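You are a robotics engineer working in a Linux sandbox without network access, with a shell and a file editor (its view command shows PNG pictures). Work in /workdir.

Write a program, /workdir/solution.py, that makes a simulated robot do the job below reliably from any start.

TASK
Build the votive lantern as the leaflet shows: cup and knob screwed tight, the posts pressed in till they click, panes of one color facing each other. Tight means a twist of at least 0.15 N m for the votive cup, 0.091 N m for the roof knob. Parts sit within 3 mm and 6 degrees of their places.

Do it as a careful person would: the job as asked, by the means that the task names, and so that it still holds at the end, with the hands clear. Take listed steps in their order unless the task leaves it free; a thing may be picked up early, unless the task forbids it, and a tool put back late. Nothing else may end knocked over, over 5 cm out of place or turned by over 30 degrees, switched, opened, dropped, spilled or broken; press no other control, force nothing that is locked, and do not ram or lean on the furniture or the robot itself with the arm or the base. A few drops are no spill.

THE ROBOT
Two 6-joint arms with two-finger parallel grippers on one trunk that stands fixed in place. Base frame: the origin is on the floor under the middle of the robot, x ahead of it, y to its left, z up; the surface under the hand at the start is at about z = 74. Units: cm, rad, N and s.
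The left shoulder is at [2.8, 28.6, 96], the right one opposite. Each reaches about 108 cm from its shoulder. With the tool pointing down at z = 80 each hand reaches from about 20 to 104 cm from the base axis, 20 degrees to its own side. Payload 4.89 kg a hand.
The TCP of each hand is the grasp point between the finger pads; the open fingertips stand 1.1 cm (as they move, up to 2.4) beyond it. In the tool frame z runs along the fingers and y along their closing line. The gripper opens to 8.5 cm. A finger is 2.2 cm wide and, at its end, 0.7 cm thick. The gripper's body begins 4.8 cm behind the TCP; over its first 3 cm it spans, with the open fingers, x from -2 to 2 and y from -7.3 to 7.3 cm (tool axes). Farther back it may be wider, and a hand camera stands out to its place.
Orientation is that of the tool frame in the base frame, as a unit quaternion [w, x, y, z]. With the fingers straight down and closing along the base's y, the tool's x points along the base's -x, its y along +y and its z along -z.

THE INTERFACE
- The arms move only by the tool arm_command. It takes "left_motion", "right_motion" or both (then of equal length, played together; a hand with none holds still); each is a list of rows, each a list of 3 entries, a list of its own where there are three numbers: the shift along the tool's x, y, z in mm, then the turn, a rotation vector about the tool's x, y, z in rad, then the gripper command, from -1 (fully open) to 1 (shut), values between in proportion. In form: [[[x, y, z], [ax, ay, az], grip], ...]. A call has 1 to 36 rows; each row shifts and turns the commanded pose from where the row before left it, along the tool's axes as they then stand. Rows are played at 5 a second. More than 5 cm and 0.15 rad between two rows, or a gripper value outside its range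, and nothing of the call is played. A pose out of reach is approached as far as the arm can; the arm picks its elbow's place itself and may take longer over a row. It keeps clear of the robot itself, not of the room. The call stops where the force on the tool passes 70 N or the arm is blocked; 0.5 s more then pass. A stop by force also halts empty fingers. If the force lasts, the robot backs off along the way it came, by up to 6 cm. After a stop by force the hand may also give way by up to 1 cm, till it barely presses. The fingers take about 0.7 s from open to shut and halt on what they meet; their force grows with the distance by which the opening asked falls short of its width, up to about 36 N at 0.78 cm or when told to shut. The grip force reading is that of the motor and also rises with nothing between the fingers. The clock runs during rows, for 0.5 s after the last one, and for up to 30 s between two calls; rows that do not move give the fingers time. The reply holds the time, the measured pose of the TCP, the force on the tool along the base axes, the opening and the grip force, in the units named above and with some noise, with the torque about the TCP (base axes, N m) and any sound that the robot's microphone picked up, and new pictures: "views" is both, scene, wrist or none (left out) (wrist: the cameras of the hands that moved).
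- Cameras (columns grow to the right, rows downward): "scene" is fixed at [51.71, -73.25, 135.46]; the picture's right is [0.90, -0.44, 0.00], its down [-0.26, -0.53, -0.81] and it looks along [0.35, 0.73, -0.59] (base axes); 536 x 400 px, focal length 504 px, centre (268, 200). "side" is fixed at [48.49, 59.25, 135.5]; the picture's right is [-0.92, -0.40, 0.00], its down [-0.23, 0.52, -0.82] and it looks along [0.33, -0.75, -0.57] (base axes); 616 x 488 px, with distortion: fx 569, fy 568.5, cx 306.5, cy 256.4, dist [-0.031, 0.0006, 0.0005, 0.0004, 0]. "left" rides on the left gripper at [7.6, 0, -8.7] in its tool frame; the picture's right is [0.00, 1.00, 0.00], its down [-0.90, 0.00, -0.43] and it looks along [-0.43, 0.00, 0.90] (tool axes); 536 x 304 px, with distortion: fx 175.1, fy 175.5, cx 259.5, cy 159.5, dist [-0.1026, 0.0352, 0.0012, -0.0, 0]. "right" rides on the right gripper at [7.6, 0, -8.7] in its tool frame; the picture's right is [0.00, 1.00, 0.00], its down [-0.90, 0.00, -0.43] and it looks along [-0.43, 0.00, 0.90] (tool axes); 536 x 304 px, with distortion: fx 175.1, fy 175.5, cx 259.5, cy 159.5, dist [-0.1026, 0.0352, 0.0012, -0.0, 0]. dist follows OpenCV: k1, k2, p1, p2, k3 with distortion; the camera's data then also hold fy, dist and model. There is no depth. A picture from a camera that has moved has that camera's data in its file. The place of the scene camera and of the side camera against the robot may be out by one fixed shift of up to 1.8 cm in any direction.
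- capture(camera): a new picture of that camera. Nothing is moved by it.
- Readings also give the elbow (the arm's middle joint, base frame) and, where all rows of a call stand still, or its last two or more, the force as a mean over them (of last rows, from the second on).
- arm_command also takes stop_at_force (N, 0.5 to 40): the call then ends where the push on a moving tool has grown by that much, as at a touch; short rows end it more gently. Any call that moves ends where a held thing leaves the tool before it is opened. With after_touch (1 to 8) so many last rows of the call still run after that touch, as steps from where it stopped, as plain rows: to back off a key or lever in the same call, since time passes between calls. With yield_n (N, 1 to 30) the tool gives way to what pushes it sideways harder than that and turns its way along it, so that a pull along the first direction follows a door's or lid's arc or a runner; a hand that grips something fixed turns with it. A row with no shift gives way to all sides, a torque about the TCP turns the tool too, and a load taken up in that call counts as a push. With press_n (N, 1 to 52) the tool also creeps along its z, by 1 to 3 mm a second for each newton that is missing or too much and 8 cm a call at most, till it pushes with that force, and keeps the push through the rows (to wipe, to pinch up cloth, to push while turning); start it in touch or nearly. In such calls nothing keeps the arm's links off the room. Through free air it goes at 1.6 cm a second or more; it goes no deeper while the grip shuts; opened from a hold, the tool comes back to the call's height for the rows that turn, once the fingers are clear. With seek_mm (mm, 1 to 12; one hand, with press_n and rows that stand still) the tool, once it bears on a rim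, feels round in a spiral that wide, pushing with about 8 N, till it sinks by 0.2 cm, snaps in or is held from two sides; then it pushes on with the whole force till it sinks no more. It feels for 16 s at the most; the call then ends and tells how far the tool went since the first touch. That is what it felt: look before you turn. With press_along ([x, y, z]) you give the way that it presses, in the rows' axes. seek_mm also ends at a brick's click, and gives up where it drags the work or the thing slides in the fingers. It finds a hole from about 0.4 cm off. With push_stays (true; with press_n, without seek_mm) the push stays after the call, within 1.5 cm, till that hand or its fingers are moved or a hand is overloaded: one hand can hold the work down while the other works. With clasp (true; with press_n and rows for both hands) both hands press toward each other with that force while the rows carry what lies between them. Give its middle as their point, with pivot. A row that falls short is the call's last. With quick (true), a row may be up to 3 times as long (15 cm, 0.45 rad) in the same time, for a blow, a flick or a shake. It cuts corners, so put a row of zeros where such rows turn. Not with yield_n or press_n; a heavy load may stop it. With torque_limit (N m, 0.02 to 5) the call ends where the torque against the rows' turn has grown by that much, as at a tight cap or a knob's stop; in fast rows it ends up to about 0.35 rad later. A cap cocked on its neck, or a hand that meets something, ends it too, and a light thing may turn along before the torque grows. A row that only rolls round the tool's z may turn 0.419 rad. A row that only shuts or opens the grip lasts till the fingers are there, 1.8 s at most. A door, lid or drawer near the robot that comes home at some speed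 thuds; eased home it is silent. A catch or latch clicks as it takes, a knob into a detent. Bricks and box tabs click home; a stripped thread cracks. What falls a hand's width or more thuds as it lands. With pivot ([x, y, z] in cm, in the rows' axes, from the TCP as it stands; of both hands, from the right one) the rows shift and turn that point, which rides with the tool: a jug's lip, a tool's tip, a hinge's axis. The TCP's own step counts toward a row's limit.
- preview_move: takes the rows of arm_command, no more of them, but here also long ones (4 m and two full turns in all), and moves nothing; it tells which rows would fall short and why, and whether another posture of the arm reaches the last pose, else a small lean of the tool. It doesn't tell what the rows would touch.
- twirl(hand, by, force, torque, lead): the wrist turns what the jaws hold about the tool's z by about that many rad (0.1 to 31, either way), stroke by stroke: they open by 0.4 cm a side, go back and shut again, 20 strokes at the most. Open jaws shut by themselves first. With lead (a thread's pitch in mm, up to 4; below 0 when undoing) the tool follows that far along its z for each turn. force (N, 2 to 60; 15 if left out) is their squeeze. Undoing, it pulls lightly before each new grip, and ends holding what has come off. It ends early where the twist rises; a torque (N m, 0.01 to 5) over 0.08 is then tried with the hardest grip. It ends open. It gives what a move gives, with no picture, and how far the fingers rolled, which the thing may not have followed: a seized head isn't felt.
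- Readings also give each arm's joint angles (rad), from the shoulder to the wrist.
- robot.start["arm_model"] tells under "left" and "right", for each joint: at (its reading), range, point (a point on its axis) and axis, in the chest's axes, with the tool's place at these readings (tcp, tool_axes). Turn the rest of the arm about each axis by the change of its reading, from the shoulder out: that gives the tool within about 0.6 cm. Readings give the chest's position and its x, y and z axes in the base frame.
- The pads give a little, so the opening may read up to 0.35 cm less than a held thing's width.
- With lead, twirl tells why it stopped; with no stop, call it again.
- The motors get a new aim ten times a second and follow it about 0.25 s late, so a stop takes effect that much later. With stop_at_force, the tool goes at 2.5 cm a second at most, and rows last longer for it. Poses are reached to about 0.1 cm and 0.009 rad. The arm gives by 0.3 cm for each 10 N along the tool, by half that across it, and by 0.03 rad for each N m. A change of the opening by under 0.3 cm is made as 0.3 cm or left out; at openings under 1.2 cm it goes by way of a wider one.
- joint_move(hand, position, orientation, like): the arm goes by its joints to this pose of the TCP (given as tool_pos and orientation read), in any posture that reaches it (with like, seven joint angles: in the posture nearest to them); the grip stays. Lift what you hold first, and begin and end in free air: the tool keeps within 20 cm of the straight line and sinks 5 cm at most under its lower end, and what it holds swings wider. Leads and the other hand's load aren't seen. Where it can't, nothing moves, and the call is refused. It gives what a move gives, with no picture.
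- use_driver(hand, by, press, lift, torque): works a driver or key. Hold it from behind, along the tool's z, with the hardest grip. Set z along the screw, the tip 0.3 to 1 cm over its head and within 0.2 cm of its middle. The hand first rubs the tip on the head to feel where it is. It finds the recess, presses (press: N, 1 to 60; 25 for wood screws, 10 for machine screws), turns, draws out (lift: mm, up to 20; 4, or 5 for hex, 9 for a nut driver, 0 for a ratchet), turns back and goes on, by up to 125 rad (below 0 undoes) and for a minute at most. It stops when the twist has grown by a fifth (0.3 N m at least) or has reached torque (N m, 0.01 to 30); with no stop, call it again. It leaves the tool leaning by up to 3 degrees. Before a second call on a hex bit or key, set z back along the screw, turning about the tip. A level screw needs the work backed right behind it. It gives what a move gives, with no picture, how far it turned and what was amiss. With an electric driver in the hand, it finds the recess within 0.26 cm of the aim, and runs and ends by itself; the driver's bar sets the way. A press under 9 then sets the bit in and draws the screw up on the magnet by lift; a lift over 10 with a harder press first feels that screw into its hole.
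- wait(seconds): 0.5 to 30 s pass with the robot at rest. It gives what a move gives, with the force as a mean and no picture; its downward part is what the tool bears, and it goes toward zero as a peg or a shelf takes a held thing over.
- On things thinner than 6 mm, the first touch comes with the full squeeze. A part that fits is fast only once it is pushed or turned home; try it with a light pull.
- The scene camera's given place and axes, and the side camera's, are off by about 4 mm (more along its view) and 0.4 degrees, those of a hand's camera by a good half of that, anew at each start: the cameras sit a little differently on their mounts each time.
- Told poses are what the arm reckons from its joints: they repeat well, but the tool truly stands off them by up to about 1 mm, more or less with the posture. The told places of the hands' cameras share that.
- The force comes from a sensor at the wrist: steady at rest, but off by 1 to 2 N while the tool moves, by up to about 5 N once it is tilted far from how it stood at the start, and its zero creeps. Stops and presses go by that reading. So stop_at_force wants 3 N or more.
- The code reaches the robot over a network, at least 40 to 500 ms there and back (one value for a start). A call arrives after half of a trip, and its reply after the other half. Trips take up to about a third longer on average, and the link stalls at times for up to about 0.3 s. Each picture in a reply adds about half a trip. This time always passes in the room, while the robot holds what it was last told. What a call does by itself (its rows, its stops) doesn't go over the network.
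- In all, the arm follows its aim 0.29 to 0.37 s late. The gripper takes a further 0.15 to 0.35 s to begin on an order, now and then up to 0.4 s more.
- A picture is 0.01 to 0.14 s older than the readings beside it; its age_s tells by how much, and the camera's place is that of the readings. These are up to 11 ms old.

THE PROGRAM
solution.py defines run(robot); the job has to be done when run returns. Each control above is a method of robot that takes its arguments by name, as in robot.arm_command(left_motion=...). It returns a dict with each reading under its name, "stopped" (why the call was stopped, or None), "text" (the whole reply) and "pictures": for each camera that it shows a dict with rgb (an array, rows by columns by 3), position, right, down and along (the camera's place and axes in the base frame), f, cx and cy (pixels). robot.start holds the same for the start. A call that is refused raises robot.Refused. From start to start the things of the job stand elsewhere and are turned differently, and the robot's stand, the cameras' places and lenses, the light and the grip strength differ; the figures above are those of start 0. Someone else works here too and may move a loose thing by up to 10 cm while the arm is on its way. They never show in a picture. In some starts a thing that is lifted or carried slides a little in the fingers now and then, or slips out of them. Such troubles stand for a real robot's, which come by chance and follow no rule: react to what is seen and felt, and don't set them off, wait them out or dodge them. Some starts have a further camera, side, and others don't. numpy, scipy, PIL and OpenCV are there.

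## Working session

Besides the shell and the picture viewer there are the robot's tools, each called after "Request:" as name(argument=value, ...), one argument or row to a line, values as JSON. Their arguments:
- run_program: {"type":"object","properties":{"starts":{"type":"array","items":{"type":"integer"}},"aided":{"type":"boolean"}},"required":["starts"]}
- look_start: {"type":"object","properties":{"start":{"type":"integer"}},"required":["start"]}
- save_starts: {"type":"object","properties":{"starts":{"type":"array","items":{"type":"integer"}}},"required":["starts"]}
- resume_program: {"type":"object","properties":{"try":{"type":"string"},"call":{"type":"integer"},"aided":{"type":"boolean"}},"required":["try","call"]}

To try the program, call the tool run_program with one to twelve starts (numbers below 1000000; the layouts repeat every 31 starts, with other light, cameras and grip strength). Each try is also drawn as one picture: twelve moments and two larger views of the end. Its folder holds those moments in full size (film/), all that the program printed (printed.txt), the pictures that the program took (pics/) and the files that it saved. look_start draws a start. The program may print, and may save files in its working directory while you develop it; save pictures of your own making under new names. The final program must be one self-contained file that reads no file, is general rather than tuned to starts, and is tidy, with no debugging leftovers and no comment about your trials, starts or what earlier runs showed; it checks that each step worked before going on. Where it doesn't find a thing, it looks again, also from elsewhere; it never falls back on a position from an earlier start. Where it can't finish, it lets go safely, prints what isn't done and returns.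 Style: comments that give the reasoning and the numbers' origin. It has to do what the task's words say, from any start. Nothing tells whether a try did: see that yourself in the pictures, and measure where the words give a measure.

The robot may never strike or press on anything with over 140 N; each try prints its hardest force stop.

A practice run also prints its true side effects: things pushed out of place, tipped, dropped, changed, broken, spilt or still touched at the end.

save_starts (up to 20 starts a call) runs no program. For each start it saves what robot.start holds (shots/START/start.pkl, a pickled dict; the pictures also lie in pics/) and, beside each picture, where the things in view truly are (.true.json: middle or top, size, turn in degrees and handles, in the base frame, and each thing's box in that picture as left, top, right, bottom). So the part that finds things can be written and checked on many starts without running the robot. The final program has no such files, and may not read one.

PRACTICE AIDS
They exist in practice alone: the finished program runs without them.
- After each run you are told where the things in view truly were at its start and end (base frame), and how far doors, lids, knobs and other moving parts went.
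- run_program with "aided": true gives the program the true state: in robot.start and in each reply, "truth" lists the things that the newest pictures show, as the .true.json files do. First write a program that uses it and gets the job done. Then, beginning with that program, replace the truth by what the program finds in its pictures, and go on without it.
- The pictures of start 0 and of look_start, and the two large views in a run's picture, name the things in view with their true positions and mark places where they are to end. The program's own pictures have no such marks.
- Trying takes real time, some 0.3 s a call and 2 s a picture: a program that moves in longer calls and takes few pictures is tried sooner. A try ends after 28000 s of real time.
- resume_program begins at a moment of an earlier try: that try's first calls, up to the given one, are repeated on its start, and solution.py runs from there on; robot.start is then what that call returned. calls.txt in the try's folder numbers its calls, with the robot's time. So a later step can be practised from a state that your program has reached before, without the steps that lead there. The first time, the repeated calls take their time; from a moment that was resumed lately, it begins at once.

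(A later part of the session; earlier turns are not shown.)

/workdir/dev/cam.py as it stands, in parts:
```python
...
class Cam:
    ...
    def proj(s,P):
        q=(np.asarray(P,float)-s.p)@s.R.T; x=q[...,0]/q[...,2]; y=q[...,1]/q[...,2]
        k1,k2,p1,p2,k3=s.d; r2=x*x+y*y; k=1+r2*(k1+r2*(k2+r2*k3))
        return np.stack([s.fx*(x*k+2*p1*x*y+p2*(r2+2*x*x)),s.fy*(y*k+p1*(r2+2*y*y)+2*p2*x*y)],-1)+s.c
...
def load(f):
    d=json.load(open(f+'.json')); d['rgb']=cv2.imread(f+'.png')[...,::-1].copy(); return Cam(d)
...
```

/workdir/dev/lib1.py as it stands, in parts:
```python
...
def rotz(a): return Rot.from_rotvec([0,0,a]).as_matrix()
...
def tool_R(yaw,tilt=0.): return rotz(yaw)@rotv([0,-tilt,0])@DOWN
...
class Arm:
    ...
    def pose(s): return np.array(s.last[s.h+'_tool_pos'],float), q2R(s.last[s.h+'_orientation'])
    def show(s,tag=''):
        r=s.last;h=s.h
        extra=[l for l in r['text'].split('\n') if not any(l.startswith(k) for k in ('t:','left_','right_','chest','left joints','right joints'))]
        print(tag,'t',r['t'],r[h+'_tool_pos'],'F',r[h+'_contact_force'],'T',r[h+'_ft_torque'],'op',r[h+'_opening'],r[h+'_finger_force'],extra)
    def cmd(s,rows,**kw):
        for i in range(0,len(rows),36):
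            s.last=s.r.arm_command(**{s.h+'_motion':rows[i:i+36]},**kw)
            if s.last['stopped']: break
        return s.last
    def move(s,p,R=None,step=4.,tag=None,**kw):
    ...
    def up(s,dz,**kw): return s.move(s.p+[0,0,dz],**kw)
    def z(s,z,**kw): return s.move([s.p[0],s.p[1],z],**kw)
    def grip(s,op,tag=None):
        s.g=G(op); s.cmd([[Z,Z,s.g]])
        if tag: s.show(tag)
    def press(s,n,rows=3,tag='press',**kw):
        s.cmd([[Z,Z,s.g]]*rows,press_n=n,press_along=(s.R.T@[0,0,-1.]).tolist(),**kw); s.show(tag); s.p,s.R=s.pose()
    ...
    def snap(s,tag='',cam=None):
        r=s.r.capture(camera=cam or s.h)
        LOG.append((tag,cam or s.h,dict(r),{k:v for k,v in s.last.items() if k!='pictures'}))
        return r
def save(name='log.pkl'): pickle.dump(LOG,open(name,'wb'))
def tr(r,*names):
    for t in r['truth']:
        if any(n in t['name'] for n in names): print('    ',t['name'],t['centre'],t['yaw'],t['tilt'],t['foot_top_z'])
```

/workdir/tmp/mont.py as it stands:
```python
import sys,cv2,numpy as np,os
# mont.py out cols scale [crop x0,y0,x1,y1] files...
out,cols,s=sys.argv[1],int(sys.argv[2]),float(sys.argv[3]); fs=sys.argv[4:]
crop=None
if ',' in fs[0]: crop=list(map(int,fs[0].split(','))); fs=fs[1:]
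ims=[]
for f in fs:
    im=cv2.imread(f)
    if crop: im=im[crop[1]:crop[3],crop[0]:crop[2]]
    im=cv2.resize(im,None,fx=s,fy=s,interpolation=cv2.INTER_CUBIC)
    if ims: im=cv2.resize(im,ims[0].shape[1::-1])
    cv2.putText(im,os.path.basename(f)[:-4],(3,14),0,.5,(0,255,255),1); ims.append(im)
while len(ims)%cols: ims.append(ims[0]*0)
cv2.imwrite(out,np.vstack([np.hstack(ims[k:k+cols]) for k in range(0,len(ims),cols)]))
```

View /workdir/tmp/a.png

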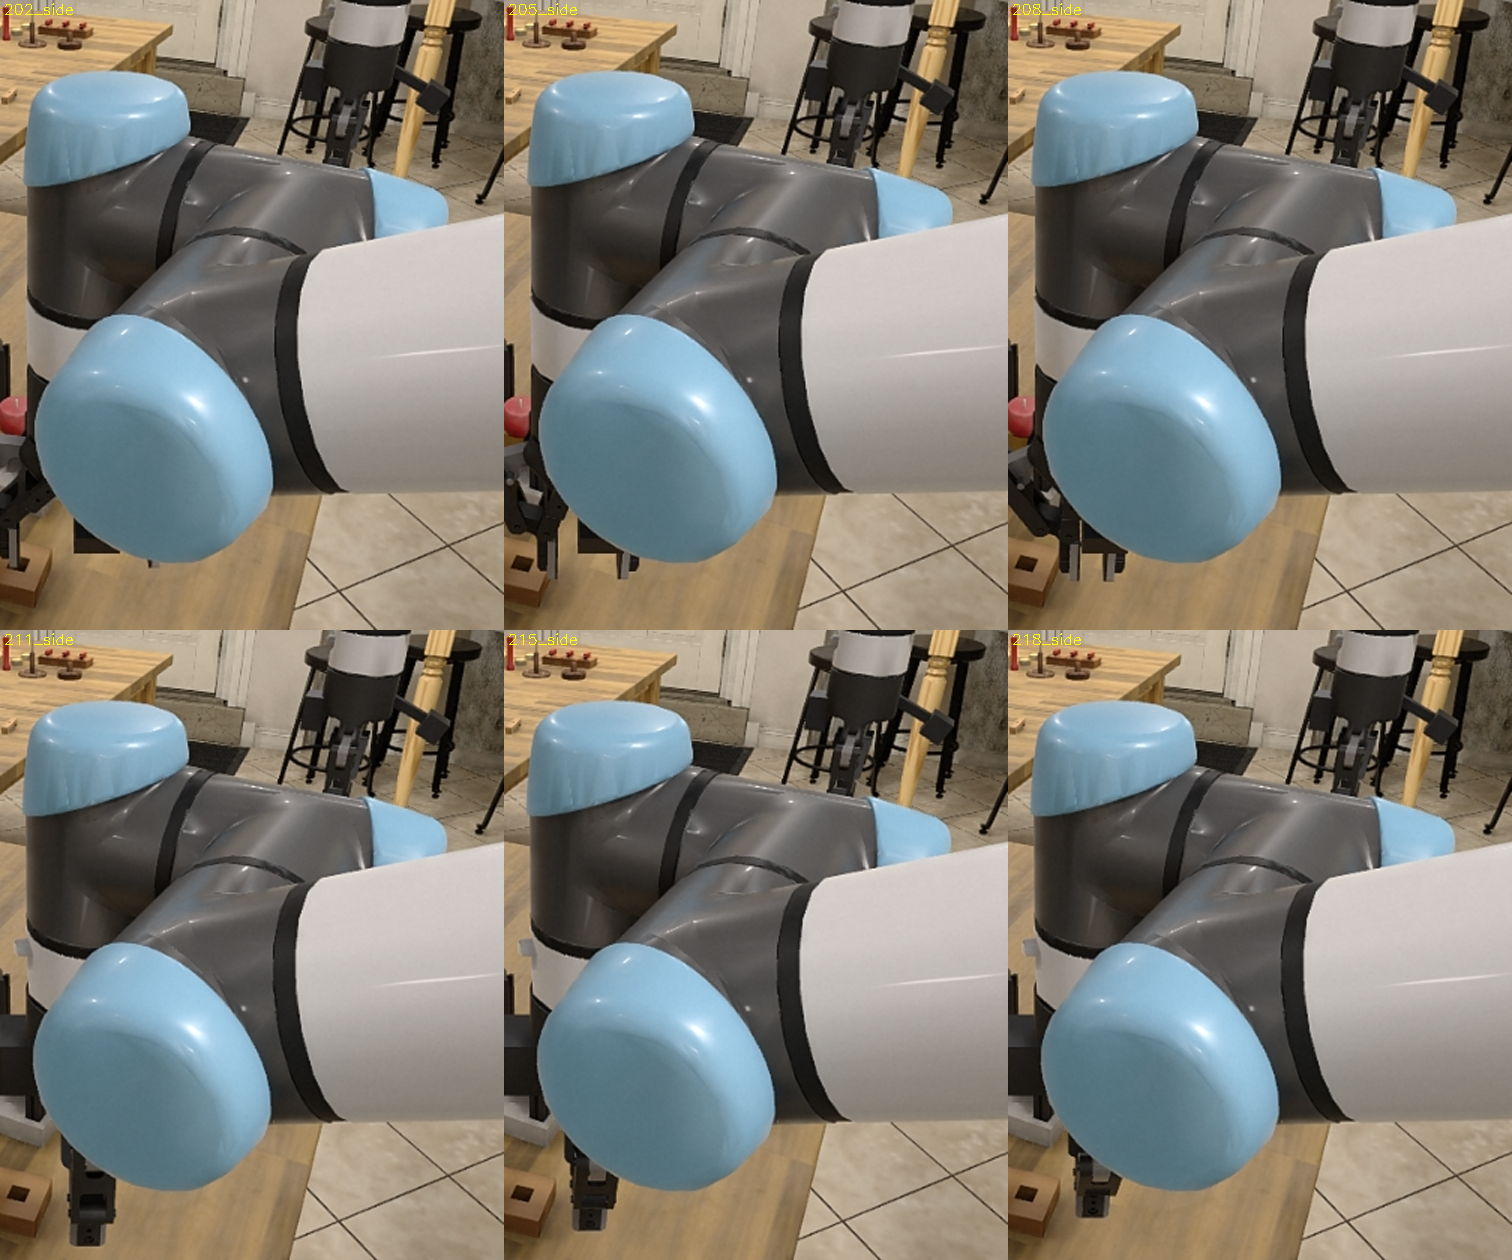

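View /workdir/tmp/b.png

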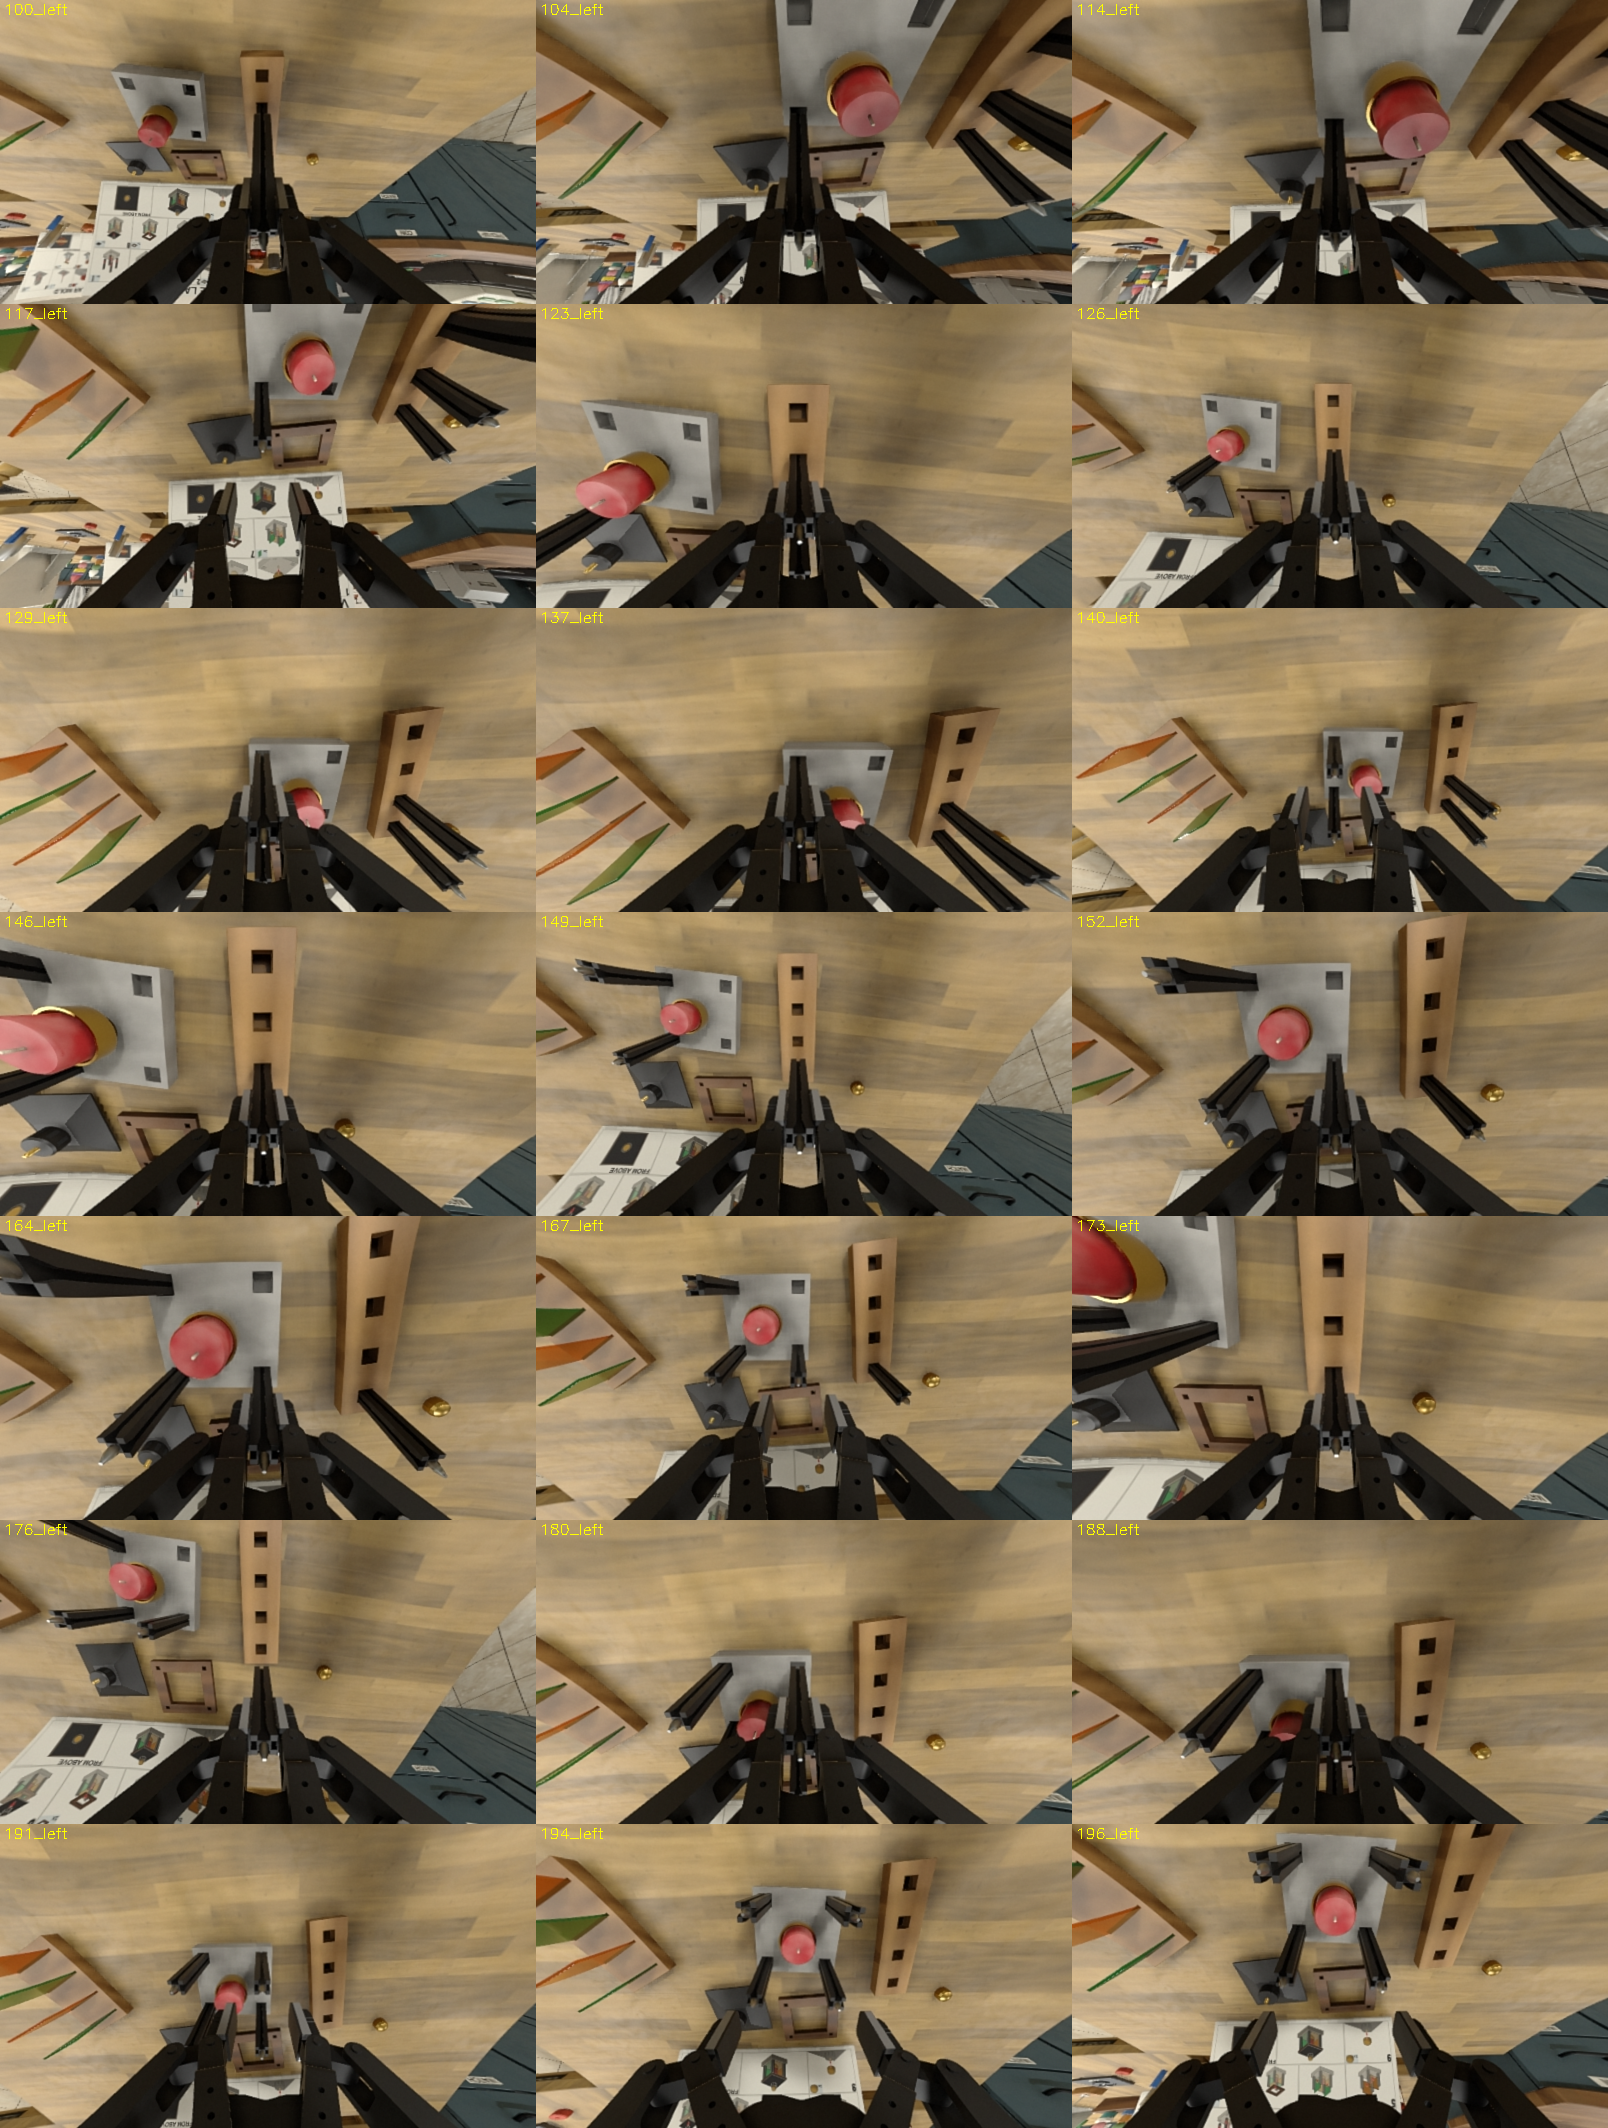

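```bash
cd /workdir; cat > dev/ex5.py <<'E'
def run(robot):
    L=Arm(robot,'left'); R=Arm(robot,'right')
    B=np.array([79.52,-5.2,77]); by=np.radians(-2.7)
    S=B+rotz(by)@[4.3,4.3,0]
    L.grip(0.9); L.move([S[0],S[1],95],tool_R(by)); L.z(90.5); L.snap('overpin'); L.z(87,step=.2,stop_at_force=4,tag='touch'); L.snap('onpin')
    for n in range(7):
        L.up(-0.4,step=0.2,tag=f'push{n}')
        if 'snap' in L.last['text']: break
    L.z(L.pose()[0][2],tag='relax')
    L.press(20); L.last=robot.wait(seconds=0.5); L.show('wait'); L.cmd([[Z,Z,L.g]]*2); L.show('zero'); L.up(3,tag='up3')
    L.z(95); tr(L.snap(),'post','base'); L.move([45,25,100],tool_R(0))
    for yaw in (-1.16,0.41):
        for op in (8.5,4,1.0):
            R.move([64,0,96],tool_R(yaw)); R.grip(op); R.snap('shape','side')
    R.move([64,-20,100],tool_R(0))
    panes=[[74.1,-37.8],[81.9,-33.8],[78.0,-35.8],[85.9,-31.8]]
    offs=[[0,0],[0.2,0],[0,0.15],[0.1,0.1]]
    py=np.radians(-63)
    for i,(sx,sy) in enumerate([(1,0),(-1,0),(0,1),(0,-1)]):
        R.grip(2.5)
        R.move(panes[i]+[92],tool_R(py)); R.snap('pane'); R.z(84.0); R.grip(0,'pane'); R.snap('pane'); R.z(88,step=1,tag='lift'); R.z(98); R.snap('pane')
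        S=B+rotz(by)@[4.3*sx,4.3*sy,0]+(offs[i]+[0])
        yaw=by+(-np.pi/2 if sx else 0)
        if i==0: R.move([S[0]-4,S[1]-14,98],tool_R(yaw))
        R.z(97.3)
        R.move([S[0],S[1],97.3],tool_R(yaw)); R.snap('paneover'); R.snap('paneover','side')
        R.z(85,step=.4,stop_at_force=5,tag='touch')
        R.snap('panein')
        R.grip(2.5); R.z(95); tr(R.snap('pane'),'pane','base')
    R.grip(8.5); R.move([B[0]+2,B[1],93],tool_R(0,0.1)); R.snap('lantern'); R.move([64,-20,100],tool_R(0))
    tr(R.snap('end','side'),'pane','post','base')
    save()
E
cat dev/lib1.py dev/ex5.py > solution.py
```

```text
(no output)
```

Request:
resume_program(
  try="006_start0",
  call=192,
  aided=true,
)

```text
start 0: the program ran to its end; ended at 453 s after 116 calls; force stops 0; side effects: none; picture: runs/007_start0/film.png
truly, at the start (base frame, cm): lantern base middle [79.6, -5.2, 76.0], turned 177.0 degrees; votive candle middle [78.7, -18.8, 76.1], turned -48.0 degrees; orange glass pane middle [74.1, -37.8, 79.3], turned -63.0 degrees; green glass pane middle [78.0, -35.8, 79.3], turned -63.0 degrees; orange glass pane middle [81.9, -33.8, 79.3], turned -63.0 degrees; green glass pane middle [85.9, -31.8, 79.3], turned -63.0 degrees; lantern top frame middle [97.2, -2.6, 74.6], turned -85.0 degrees; lantern roof middle [94.9, -16.3, 76.8], turned -83.0 degrees; votive cup middle [83.2, 25.4, 75.7], turned 41.0 degrees; lantern post middle [72.8, 9.3, 80.5], turned 6.0 degrees; lantern post middle [77.8, 9.9, 80.5], turned 6.0 degrees; lantern post middle [82.7, 10.4, 80.5], turned 6.0 degrees; lantern post middle [87.7, 11.0, 80.5], turned 6.0 degrees; roof knob middle [91.3, 23.0, 75.0], turned -152.0 degrees; lantern post holder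 middle [80.3, 10.2, 75.2], turned 6.0 degrees
truly, at the end (base frame, cm): lantern base middle [79.5, -5.2, 76.0], turned 177.0 degrees; votive candle middle [79.6, -5.2, 80.8], turned -48.0 degrees; orange glass pane middle [83.8, -5.4, 81.7], turned -93.0 degrees; green glass pane middle [79.7, -0.9, 81.7], turned -3.0 degrees; orange glass pane middle [75.3, -5.0, 81.7], turned -93.0 degrees; green glass pane middle [79.3, -9.5, 81.7], turned -3.0 degrees; lantern top frame middle [97.2, -2.6, 74.6], turned -85.0 degrees; lantern roof middle [94.9, -16.3, 76.8], turned -83.0 degrees; votive cup middle [79.5, -5.2, 78.7], turned 46.0 degrees; lantern post middle [83.6, -9.7, 81.8], turned -3.0 degrees; lantern post middle [75.1, -9.3, 81.8], turned -2.0 degrees; lantern post middle [84.0, -1.1, 81.8], turned -3.0 degrees; lantern post middle [75.4, -0.7, 81.8], turned -3.0 degrees; roof knob middle [91.3, 23.0, 75.0], turned -152.0 degrees; glass pane holder middle [80.0, -34.8, 75.1], turned -63.0 degrees; lantern post holder middle [80.3, 10.2, 75.2], turned 6.0 degrees
.0, 76.2]
  off [-0.05 -0.13 -0.01] [ 0.005 -0.003  0.001]
pane t 407.1 [78.02, -35.92, 84.01] F [0.0, 0.2, 0.1] T [-0.04, -0.03, 0.0] op 0.29 30.5 []
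lift t 408.8 [77.97, -35.91, 87.98] F [-0.2, -0.1, -0.7] T [0.02, -0.03, -0.01] op 0.29 31.3 []
  off [-0.06 -0.11 -0.04] [ 0.003 -0.002 -0.002]
touch t 420.6 [79.77, -0.9, 86.4] F [-0.3, -1.3, 0.7] T [0.12, -0.11, 0.02] op 0.29 30.8 ["stopped in row 29 (right hand): the force on the tool changed by as much as was asked; the commanded pose now lies on the row's line, as far along as the tool got"]
     lantern base [79.5, -5.2, 76.0] 177.0 0 [74.0, 78.0]
     orange glass pane [83.8, -5.4, 81.7] -93.0 0 [77.0, 86.5]
     green glass pane [79.7, -0.9, 81.7] -3.0 0 [77.0, 86.5]
     orange glass pane [75.3, -5.0, 81.7] -93.0 0 [77.0, 86.5]
     green glass pane [85.9, -31.8, 79.3] -63.0 0 [74.6, 84.1]
     glass pane holder [80.0, -34.8, 75.1] -63.0 0 [74.0, 76.2]
pane t 431.6 [85.87, -31.89, 84.03] F [-0.1, 0.1, -0.6] T [-0.02, -0.04, 0.0] op 0.29 30.9 []
lift t 433.3 [85.85, -31.9, 88.03] F [-0.4, 0.1, -1.1] T [-0.02, -0.06, -0.01] op 0.29 31.0 []
  off [-0.04 -0.13  0.02] [ 0.001  0.002 -0.   ]
touch t 444.9 [79.44, -9.51, 86.42] F [-1.0, -0.2, 0.6] T [0.03, -0.18, 0.01] op 0.29 30.7 ["stopped in row 30 (right hand): the force on the tool changed by as much as was asked; the commanded pose now lies on the row's line, as far along as the tool got"]
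     lantern base [79.5, -5.2, 76.0] 177.0 0 [74.0, 78.0]
     orange glass pane [83.8, -5.4, 81.7] -93.0 0 [77.0, 86.5]
     green glass pane [79.7, -0.9, 81.7] -3.0 0 [77.0, 86.5]
     orange glass pane [75.3, -5.0, 81.7] -93.0 0 [77.0, 86.5]
     green glass pane [79.3, -9.5, 81.7] -3.0 0 [77.0, 86.5]
     glass pane holder [80.0, -34.8, 75.1] -63.0 0 [74.0, 76.2]
  off [-0.03 -0.15 -0.02] [ 0.004  0.004 -0.002]
     lantern base [79.5, -5.2, 76.0] 177.0 0 [74.0, 78.0]
     orange glass pane [83.8, -5.4, 81.7] -93.0 0 [77.0, 86.5]
     green glass pane [79.7, -0.9, 81.7] -3.0 0 [77.0, 86.5]
     orange glass pane [75.3, -5.0, 81.7] -93.0 0 [77.0, 86.5]
     green glass pane [79.3, -9.5, 81.7] -3.0 0 [77.0, 86.5]
     lantern post [83.6, -9.7, 81.8] -3.0 0 [75.8, 87.7]
     lantern post [75.1, -9.3, 81.8] -2.0 0 [75.8, 87.7]
     lantern post [84.0, -1.1, 81.8] -3.0 0 [75.8, 87.7]
     lantern post [75.4, -0.7, 81.8] -3.0 0 [75.8, 87.7]
     glass pane holder [80.0, -34.8, 75.1] -63.0 0 [74.0, 76.2]
     lantern post holder [80.3, 10.2, 75.2] 6.0 0 [74.0, 76.4]
```

```bash
cd /workdir; D=$(ls -d runs/* | tail -1); cat $D/printed.txt | cut -c1-170; tail -1 $D/calls.txt;  ls $D/pics | grep png | tr '\n' ' '
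```

```text
  off [-0.11 -0.02 -0.09] [ 0.006  0.006 -0.001]
  off [-0.09 -0.03 -0.1 ] [ 0.006  0.006 -0.001]
touch t 316.0 [83.93, -1.16, 89.28] F [-0.8, 0.0, 0.9] T [-0.03, -0.11, -0.01] op 0.93 0.1 ["stopped in row 8 (left hand): the force on the tool changed by as much as was
  off [-0.09 -0.08  0.38] [ 0.006  0.008 -0.003]
push0 t 317.4 [83.93, -1.19, 89.26] F [-0.8, 0.0, 7.3] T [-0.01, -0.06, 0.0] op 0.93 0.1 []
  off [-0.06 -0.09  0.77] [ 0.006  0.01  -0.003]
push1 t 318.8 [83.96, -1.2, 89.25] F [-1.2, -0.1, 12.3] T [0.07, -0.02, 0.0] op 0.93 0.1 []
  off [-0.01 -0.06  1.16] [ 0.006  0.01  -0.003]
push2 t 320.1 [84.01, -1.17, 89.24] F [-1.3, 0.3, 18.7] T [0.11, 0.03, 0.0] op 0.93 0.1 []
  off [-0.03 -0.03  1.55] [ 0.006  0.014 -0.001]
push3 t 321.4 [83.99, -1.14, 89.23] F [-2.0, 0.5, 25.3] T [0.15, 0.08, 0.0] op 0.93 0.3 []
  off [-0.07 -0.03  1.84] [ 0.006  0.014 -0.001]
push4 t 322.8 [83.95, -1.14, 89.12] F [-3.9, 0.8, 30.9] T [0.23, 0.14, -0.02] op 0.96 0.6 ['heard: snap']
relax t 323.7 [83.95, -1.13, 89.14] F [-0.3, -0.6, 1.4] T [0.04, -0.09, -0.01] op 0.93 0.0 []
press t 325.0 [83.95, -1.14, 89.13] F [-2.2, 0.6, 18.6] T [0.11, 0.05, -0.03] op 0.93 0.1 []
wait t 326.1 [83.95, -1.14, 89.13] F [-2.3, 0.4, 19.0] T [0.13, 0.04, -0.02] op 0.93 0.1 []
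zero t 327.3 [83.95, -1.14, 89.13] F [-2.2, 0.7, 18.9] T [0.1, 0.04, -0.03] op 0.93 0.1 []
  off [ 0.04  0.   -1.09] [-0.    -0.006 -0.002]
up3 t 328.2 [83.99, -1.14, 91.04] F [-0.5, -0.6, 0.1] T [0.08, -0.07, -0.04] op 0.93 0.0 []
  off [ 0.05  0.   -1.07] [-0.    -0.006 -0.002]
     lantern base [79.5, -5.2, 76.0] 177.0 0 [74.0, 78.0]
     lantern post [83.6, -9.7, 81.8] -3.0 0 [75.8, 87.7]
     lantern post [75.1, -9.3, 81.8] -2.0 0 [75.8, 87.7]
     lantern post [84.0, -1.1, 81.8] -3.0 0 [75.8, 87.7]
     lantern post [75.4, -0.7, 81.8] -3.0 0 [75.8, 87.7]
     lantern post holder [80.3, 10.2, 75.2] 6.0 0 [74.0, 76.4]
  off [ 0.21  0.2  -0.78] [-0.006 -0.008 -0.002]
  off [ 0.02 -0.13 -0.01] [ 0.002 -0.001 -0.002]
pane t 362.1 [74.14, -37.86, 84.01] F [-0.5, 0.2, 0.4] T [-0.04, -0.04, -0.02] op 0.29 31.3 []
lift t 363.8 [74.13, -37.85, 88.0] F [-0.5, 0.0, -1.6] T [0.01, -0.06, -0.02] op 0.29 31.3 []
  off [-0.03 -0.15 -0.03] [-0.001  0.001  0.002]
touch t 378.2 [83.88, -5.48, 86.42] F [-0.1, 0.2, -0.1] T [-0.02, -0.06, 0.01] op 0.29 30.7 ["stopped in row 30 (right hand): the force on the tool changed by as much as 
     lantern base [79.5, -5.2, 76.0] 177.0 0 [74.0, 78.0]
     orange glass pane [83.8, -5.4, 81.7] -93.0 0 [77.0, 86.5]
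     green glass pane [78.0, -35.8, 79.3] -63.0 0 [74.6, 84.1]
     orange glass pane [81.9, -33.8, 79.3] -63.0 0 [74.6, 84.1]
     green glass pane [85.9, -31.8, 79.3] -63.0 0 [74.6, 84.1]
pane t 387.4 [81.94, -33.9, 83.91] F [0.3, 0.8, -0.5] T [-0.04, -0.06, 0.02] op 0.29 31.0 []
lift t 389.1 [81.92, -33.89, 87.92] F [-0.5, 0.3, -0.8] T [-0.04, -0.06, -0.01] op 0.29 30.6 []
  off [ 0.04 -0.1  -0.1 ] [-0.002  0.001 -0.002]
touch t 398.1 [75.37, -5.07, 91.33] F [-1.1, -0.2, -0.6] T [0.04, 0.0, -0.02] op 0.29 30.6 ["stopped in row 17 (right hand): the force on the tool changed by as much as w
     lantern base [79.5, -5.2, 76.0] 177.0 0 [74.0, 78.0]
     orange glass pane [83.8, -5.4, 81.7] -93.0 0 [77.0, 86.5]
     green glass pane [78.0, -35.8, 79.3] -63.0 0 [74.6, 84.1]
     orange glass pane [75.3, -5.0, 81.7] -93.0 0 [77.0, 86.5]
     green glass pane [85.9, -31.8, 79.3] -63.0 0 [74.6, 84.1]
     glass pane holder [80.0, -34.8, 75.1] -63.0 0 [74.0, 76.2]
  off [-0.05 -0.13 -0.01] [ 0.005 -0.003  0.001]
pane t 407.1 [78.02, -35.92, 84.01] F [0.0, 0.2, 0.1] T [-0.04, -0.03, 0.0] op 0.29 30.5 []
lift t 408.8 [77.97, -35.91, 87.98] F [-0.2, -0.1, -0.7] T [0.02, -0.03, -0.01] op 0.29 31.3 []
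  off [-0.06 -0.11 -0.04] [ 0.003 -0.002 -0.002]
touch t 420.6 [79.77, -0.9, 86.4] F [-0.3, -1.3, 0.7] T [0.12, -0.11, 0.02] op 0.29 30.8 ["stopped in row 29 (right hand): the force on the tool changed by as much as was
     lantern base [79.5, -5.2, 76.0] 177.0 0 [74.0, 78.0]
     orange glass pane [83.8, -5.4, 81.7] -93.0 0 [77.0, 86.5]
     green glass pane [79.7, -0.9, 81.7] -3.0 0 [77.0, 86.5]
     orange glass pane [75.3, -5.0, 81.7] -93.0 0 [77.0, 86.5]
     green glass pane [85.9, -31.8, 79.3] -63.0 0 [74.6, 84.1]
     glass pane holder [80.0, -34.8, 75.1] -63.0 0 [74.0, 76.2]
pane t 431.6 [85.87, -31.89, 84.03] F [-0.1, 0.1, -0.6] T [-0.02, -0.04, 0.0] op 0.29 30.9 []
lift t 433.3 [85.85, -31.9, 88.03] F [-0.4, 0.1, -1.1] T [-0.02, -0.06, -0.01] op 0.29 31.0 []
  off [-0.04 -0.13  0.02] [ 0.001  0.002 -0.   ]
touch t 444.9 [79.44, -9.51, 86.42] F [-1.0, -0.2, 0.6] T [0.03, -0.18, 0.01] op 0.29 30.7 ["stopped in row 30 (right hand): the force on the tool changed by as much as w
     lantern base [79.5, -5.2, 76.0] 177.0 0 [74.0, 78.0]
     orange glass pane [83.8, -5.4, 81.7] -93.0 0 [77.0, 86.5]
     green glass pane [79.7, -0.9, 81.7] -3.0 0 [77.0, 86.5]
     orange glass pane [75.3, -5.0, 81.7] -93.0 0 [77.0, 86.5]
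     green glass pane [79.3, -9.5, 81.7] -3.0 0 [77.0, 86.5]
     glass pane holder [80.0, -34.8, 75.1] -63.0 0 [74.0, 76.2]
  off [-0.03 -0.15 -0.02] [ 0.004  0.004 -0.002]
     lantern base [79.5, -5.2, 76.0] 177.0 0 [74.0, 78.0]
     orange glass pane [83.8, -5.4, 81.7] -93.0 0 [77.0, 86.5]
     green glass pane [79.7, -0.9, 81.7] -3.0 0 [77.0, 86.5]
     orange glass pane [75.3, -5.0, 81.7] -93.0 0 [77.0, 86.5]
     green glass pane [79.3, -9.5, 81.7] -3.0 0 [77.0, 86.5]
     lantern post [83.6, -9.7, 81.8] -3.0 0 [75.8, 87.7]
     lantern post [75.1, -9.3, 81.8] -2.0 0 [75.8, 87.7]
     lantern post [84.0, -1.1, 81.8] -3.0 0 [75.8, 87.7]
     lantern post [75.4, -0.7, 81.8] -3.0 0 [75.8, 87.7]
     glass pane holder [80.0, -34.8, 75.1] -63.0 0 [74.0, 76.2]
     lantern post holder [80.3, 10.2, 75.2] 6.0 0 [74.0, 76.4]
308 452.8 s capture
224_left.png 226_left.png 239_left.png 244_side.png 247_side.png 250_side.png 253_side.png 256_side.png 259_side.png 264_right.png 267_right.png 270_right.png 274_right.png 275_side.png 278_right.png 281_right.png 284_right.png 287_right.png 290_right.png 293_right.png 294_side.png 296_right.png 300_right.png 303_right.png 306_right.png 309_right.png 312_right.png 313_side.png 316_right.png 319_right.png 322_right.png 325_right.png 328_right.png 331_right.png 332_side.png 335_right.png 338_right.png 341_right.png 343_side.png 
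```

```bash
cd /workdir; cat > tmp/g.py <<'E'
import sys; sys.path.insert(0,'dev')
from cam import *
from scipy.spatial.transform import Rotation as Rot
L=pickle.load(open('runs/007_start0/log.pkl','rb'))
ims=[]
for tag,cam,r,last in L:
    if tag=='shape':
        c=Cam(r['pictures']['side']); p=np.array(last['right_tool_pos']); q=last['right_orientation']; R=Rot.from_quat(q[1:]+q[:1]).as_matrix()
        v=p-c.p; ax=0 if abs(v@R[:,0])<abs(v@R[:,1]) else 1
        res=0.05; a=np.arange(-12,12,res); z=np.arange(-26,5,res); A,Zz=np.meshgrid(a,z)
        P=p+A[...,None]*R[:,ax]+Zz[...,None]*R[:,2]
        uv=c.proj(P).astype(np.float32); im=cv2.remap(c.rgb,uv[...,0],uv[...,1],cv2.INTER_CUBIC)
        im=(255*(im/255.)**.6).astype(np.uint8)
        for k in range(-12,12,2): im[::5,int((k+12)/res)]=(0,255,255) if k else (255,0,0)
        for k in range(-26,5,2): im[int((k+26)/res),::5]=(0,255,255) if k else (255,0,0)
        ims.append(im)
cv2.imwrite('tmp/a.png',np.vstack([np.hstack(ims[:3]),np.hstack(ims[3:])])[...,::-1])
E
python3 tmp/g.py; P=runs/007_start0/pics; python3 tmp/mont.py tmp/b.png 3 1 $P/{224,226}_left.png $P/{264,267,270,274,278,281,293,296,312,316,331,338,341}_right.png
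```

```text
(no output)
```

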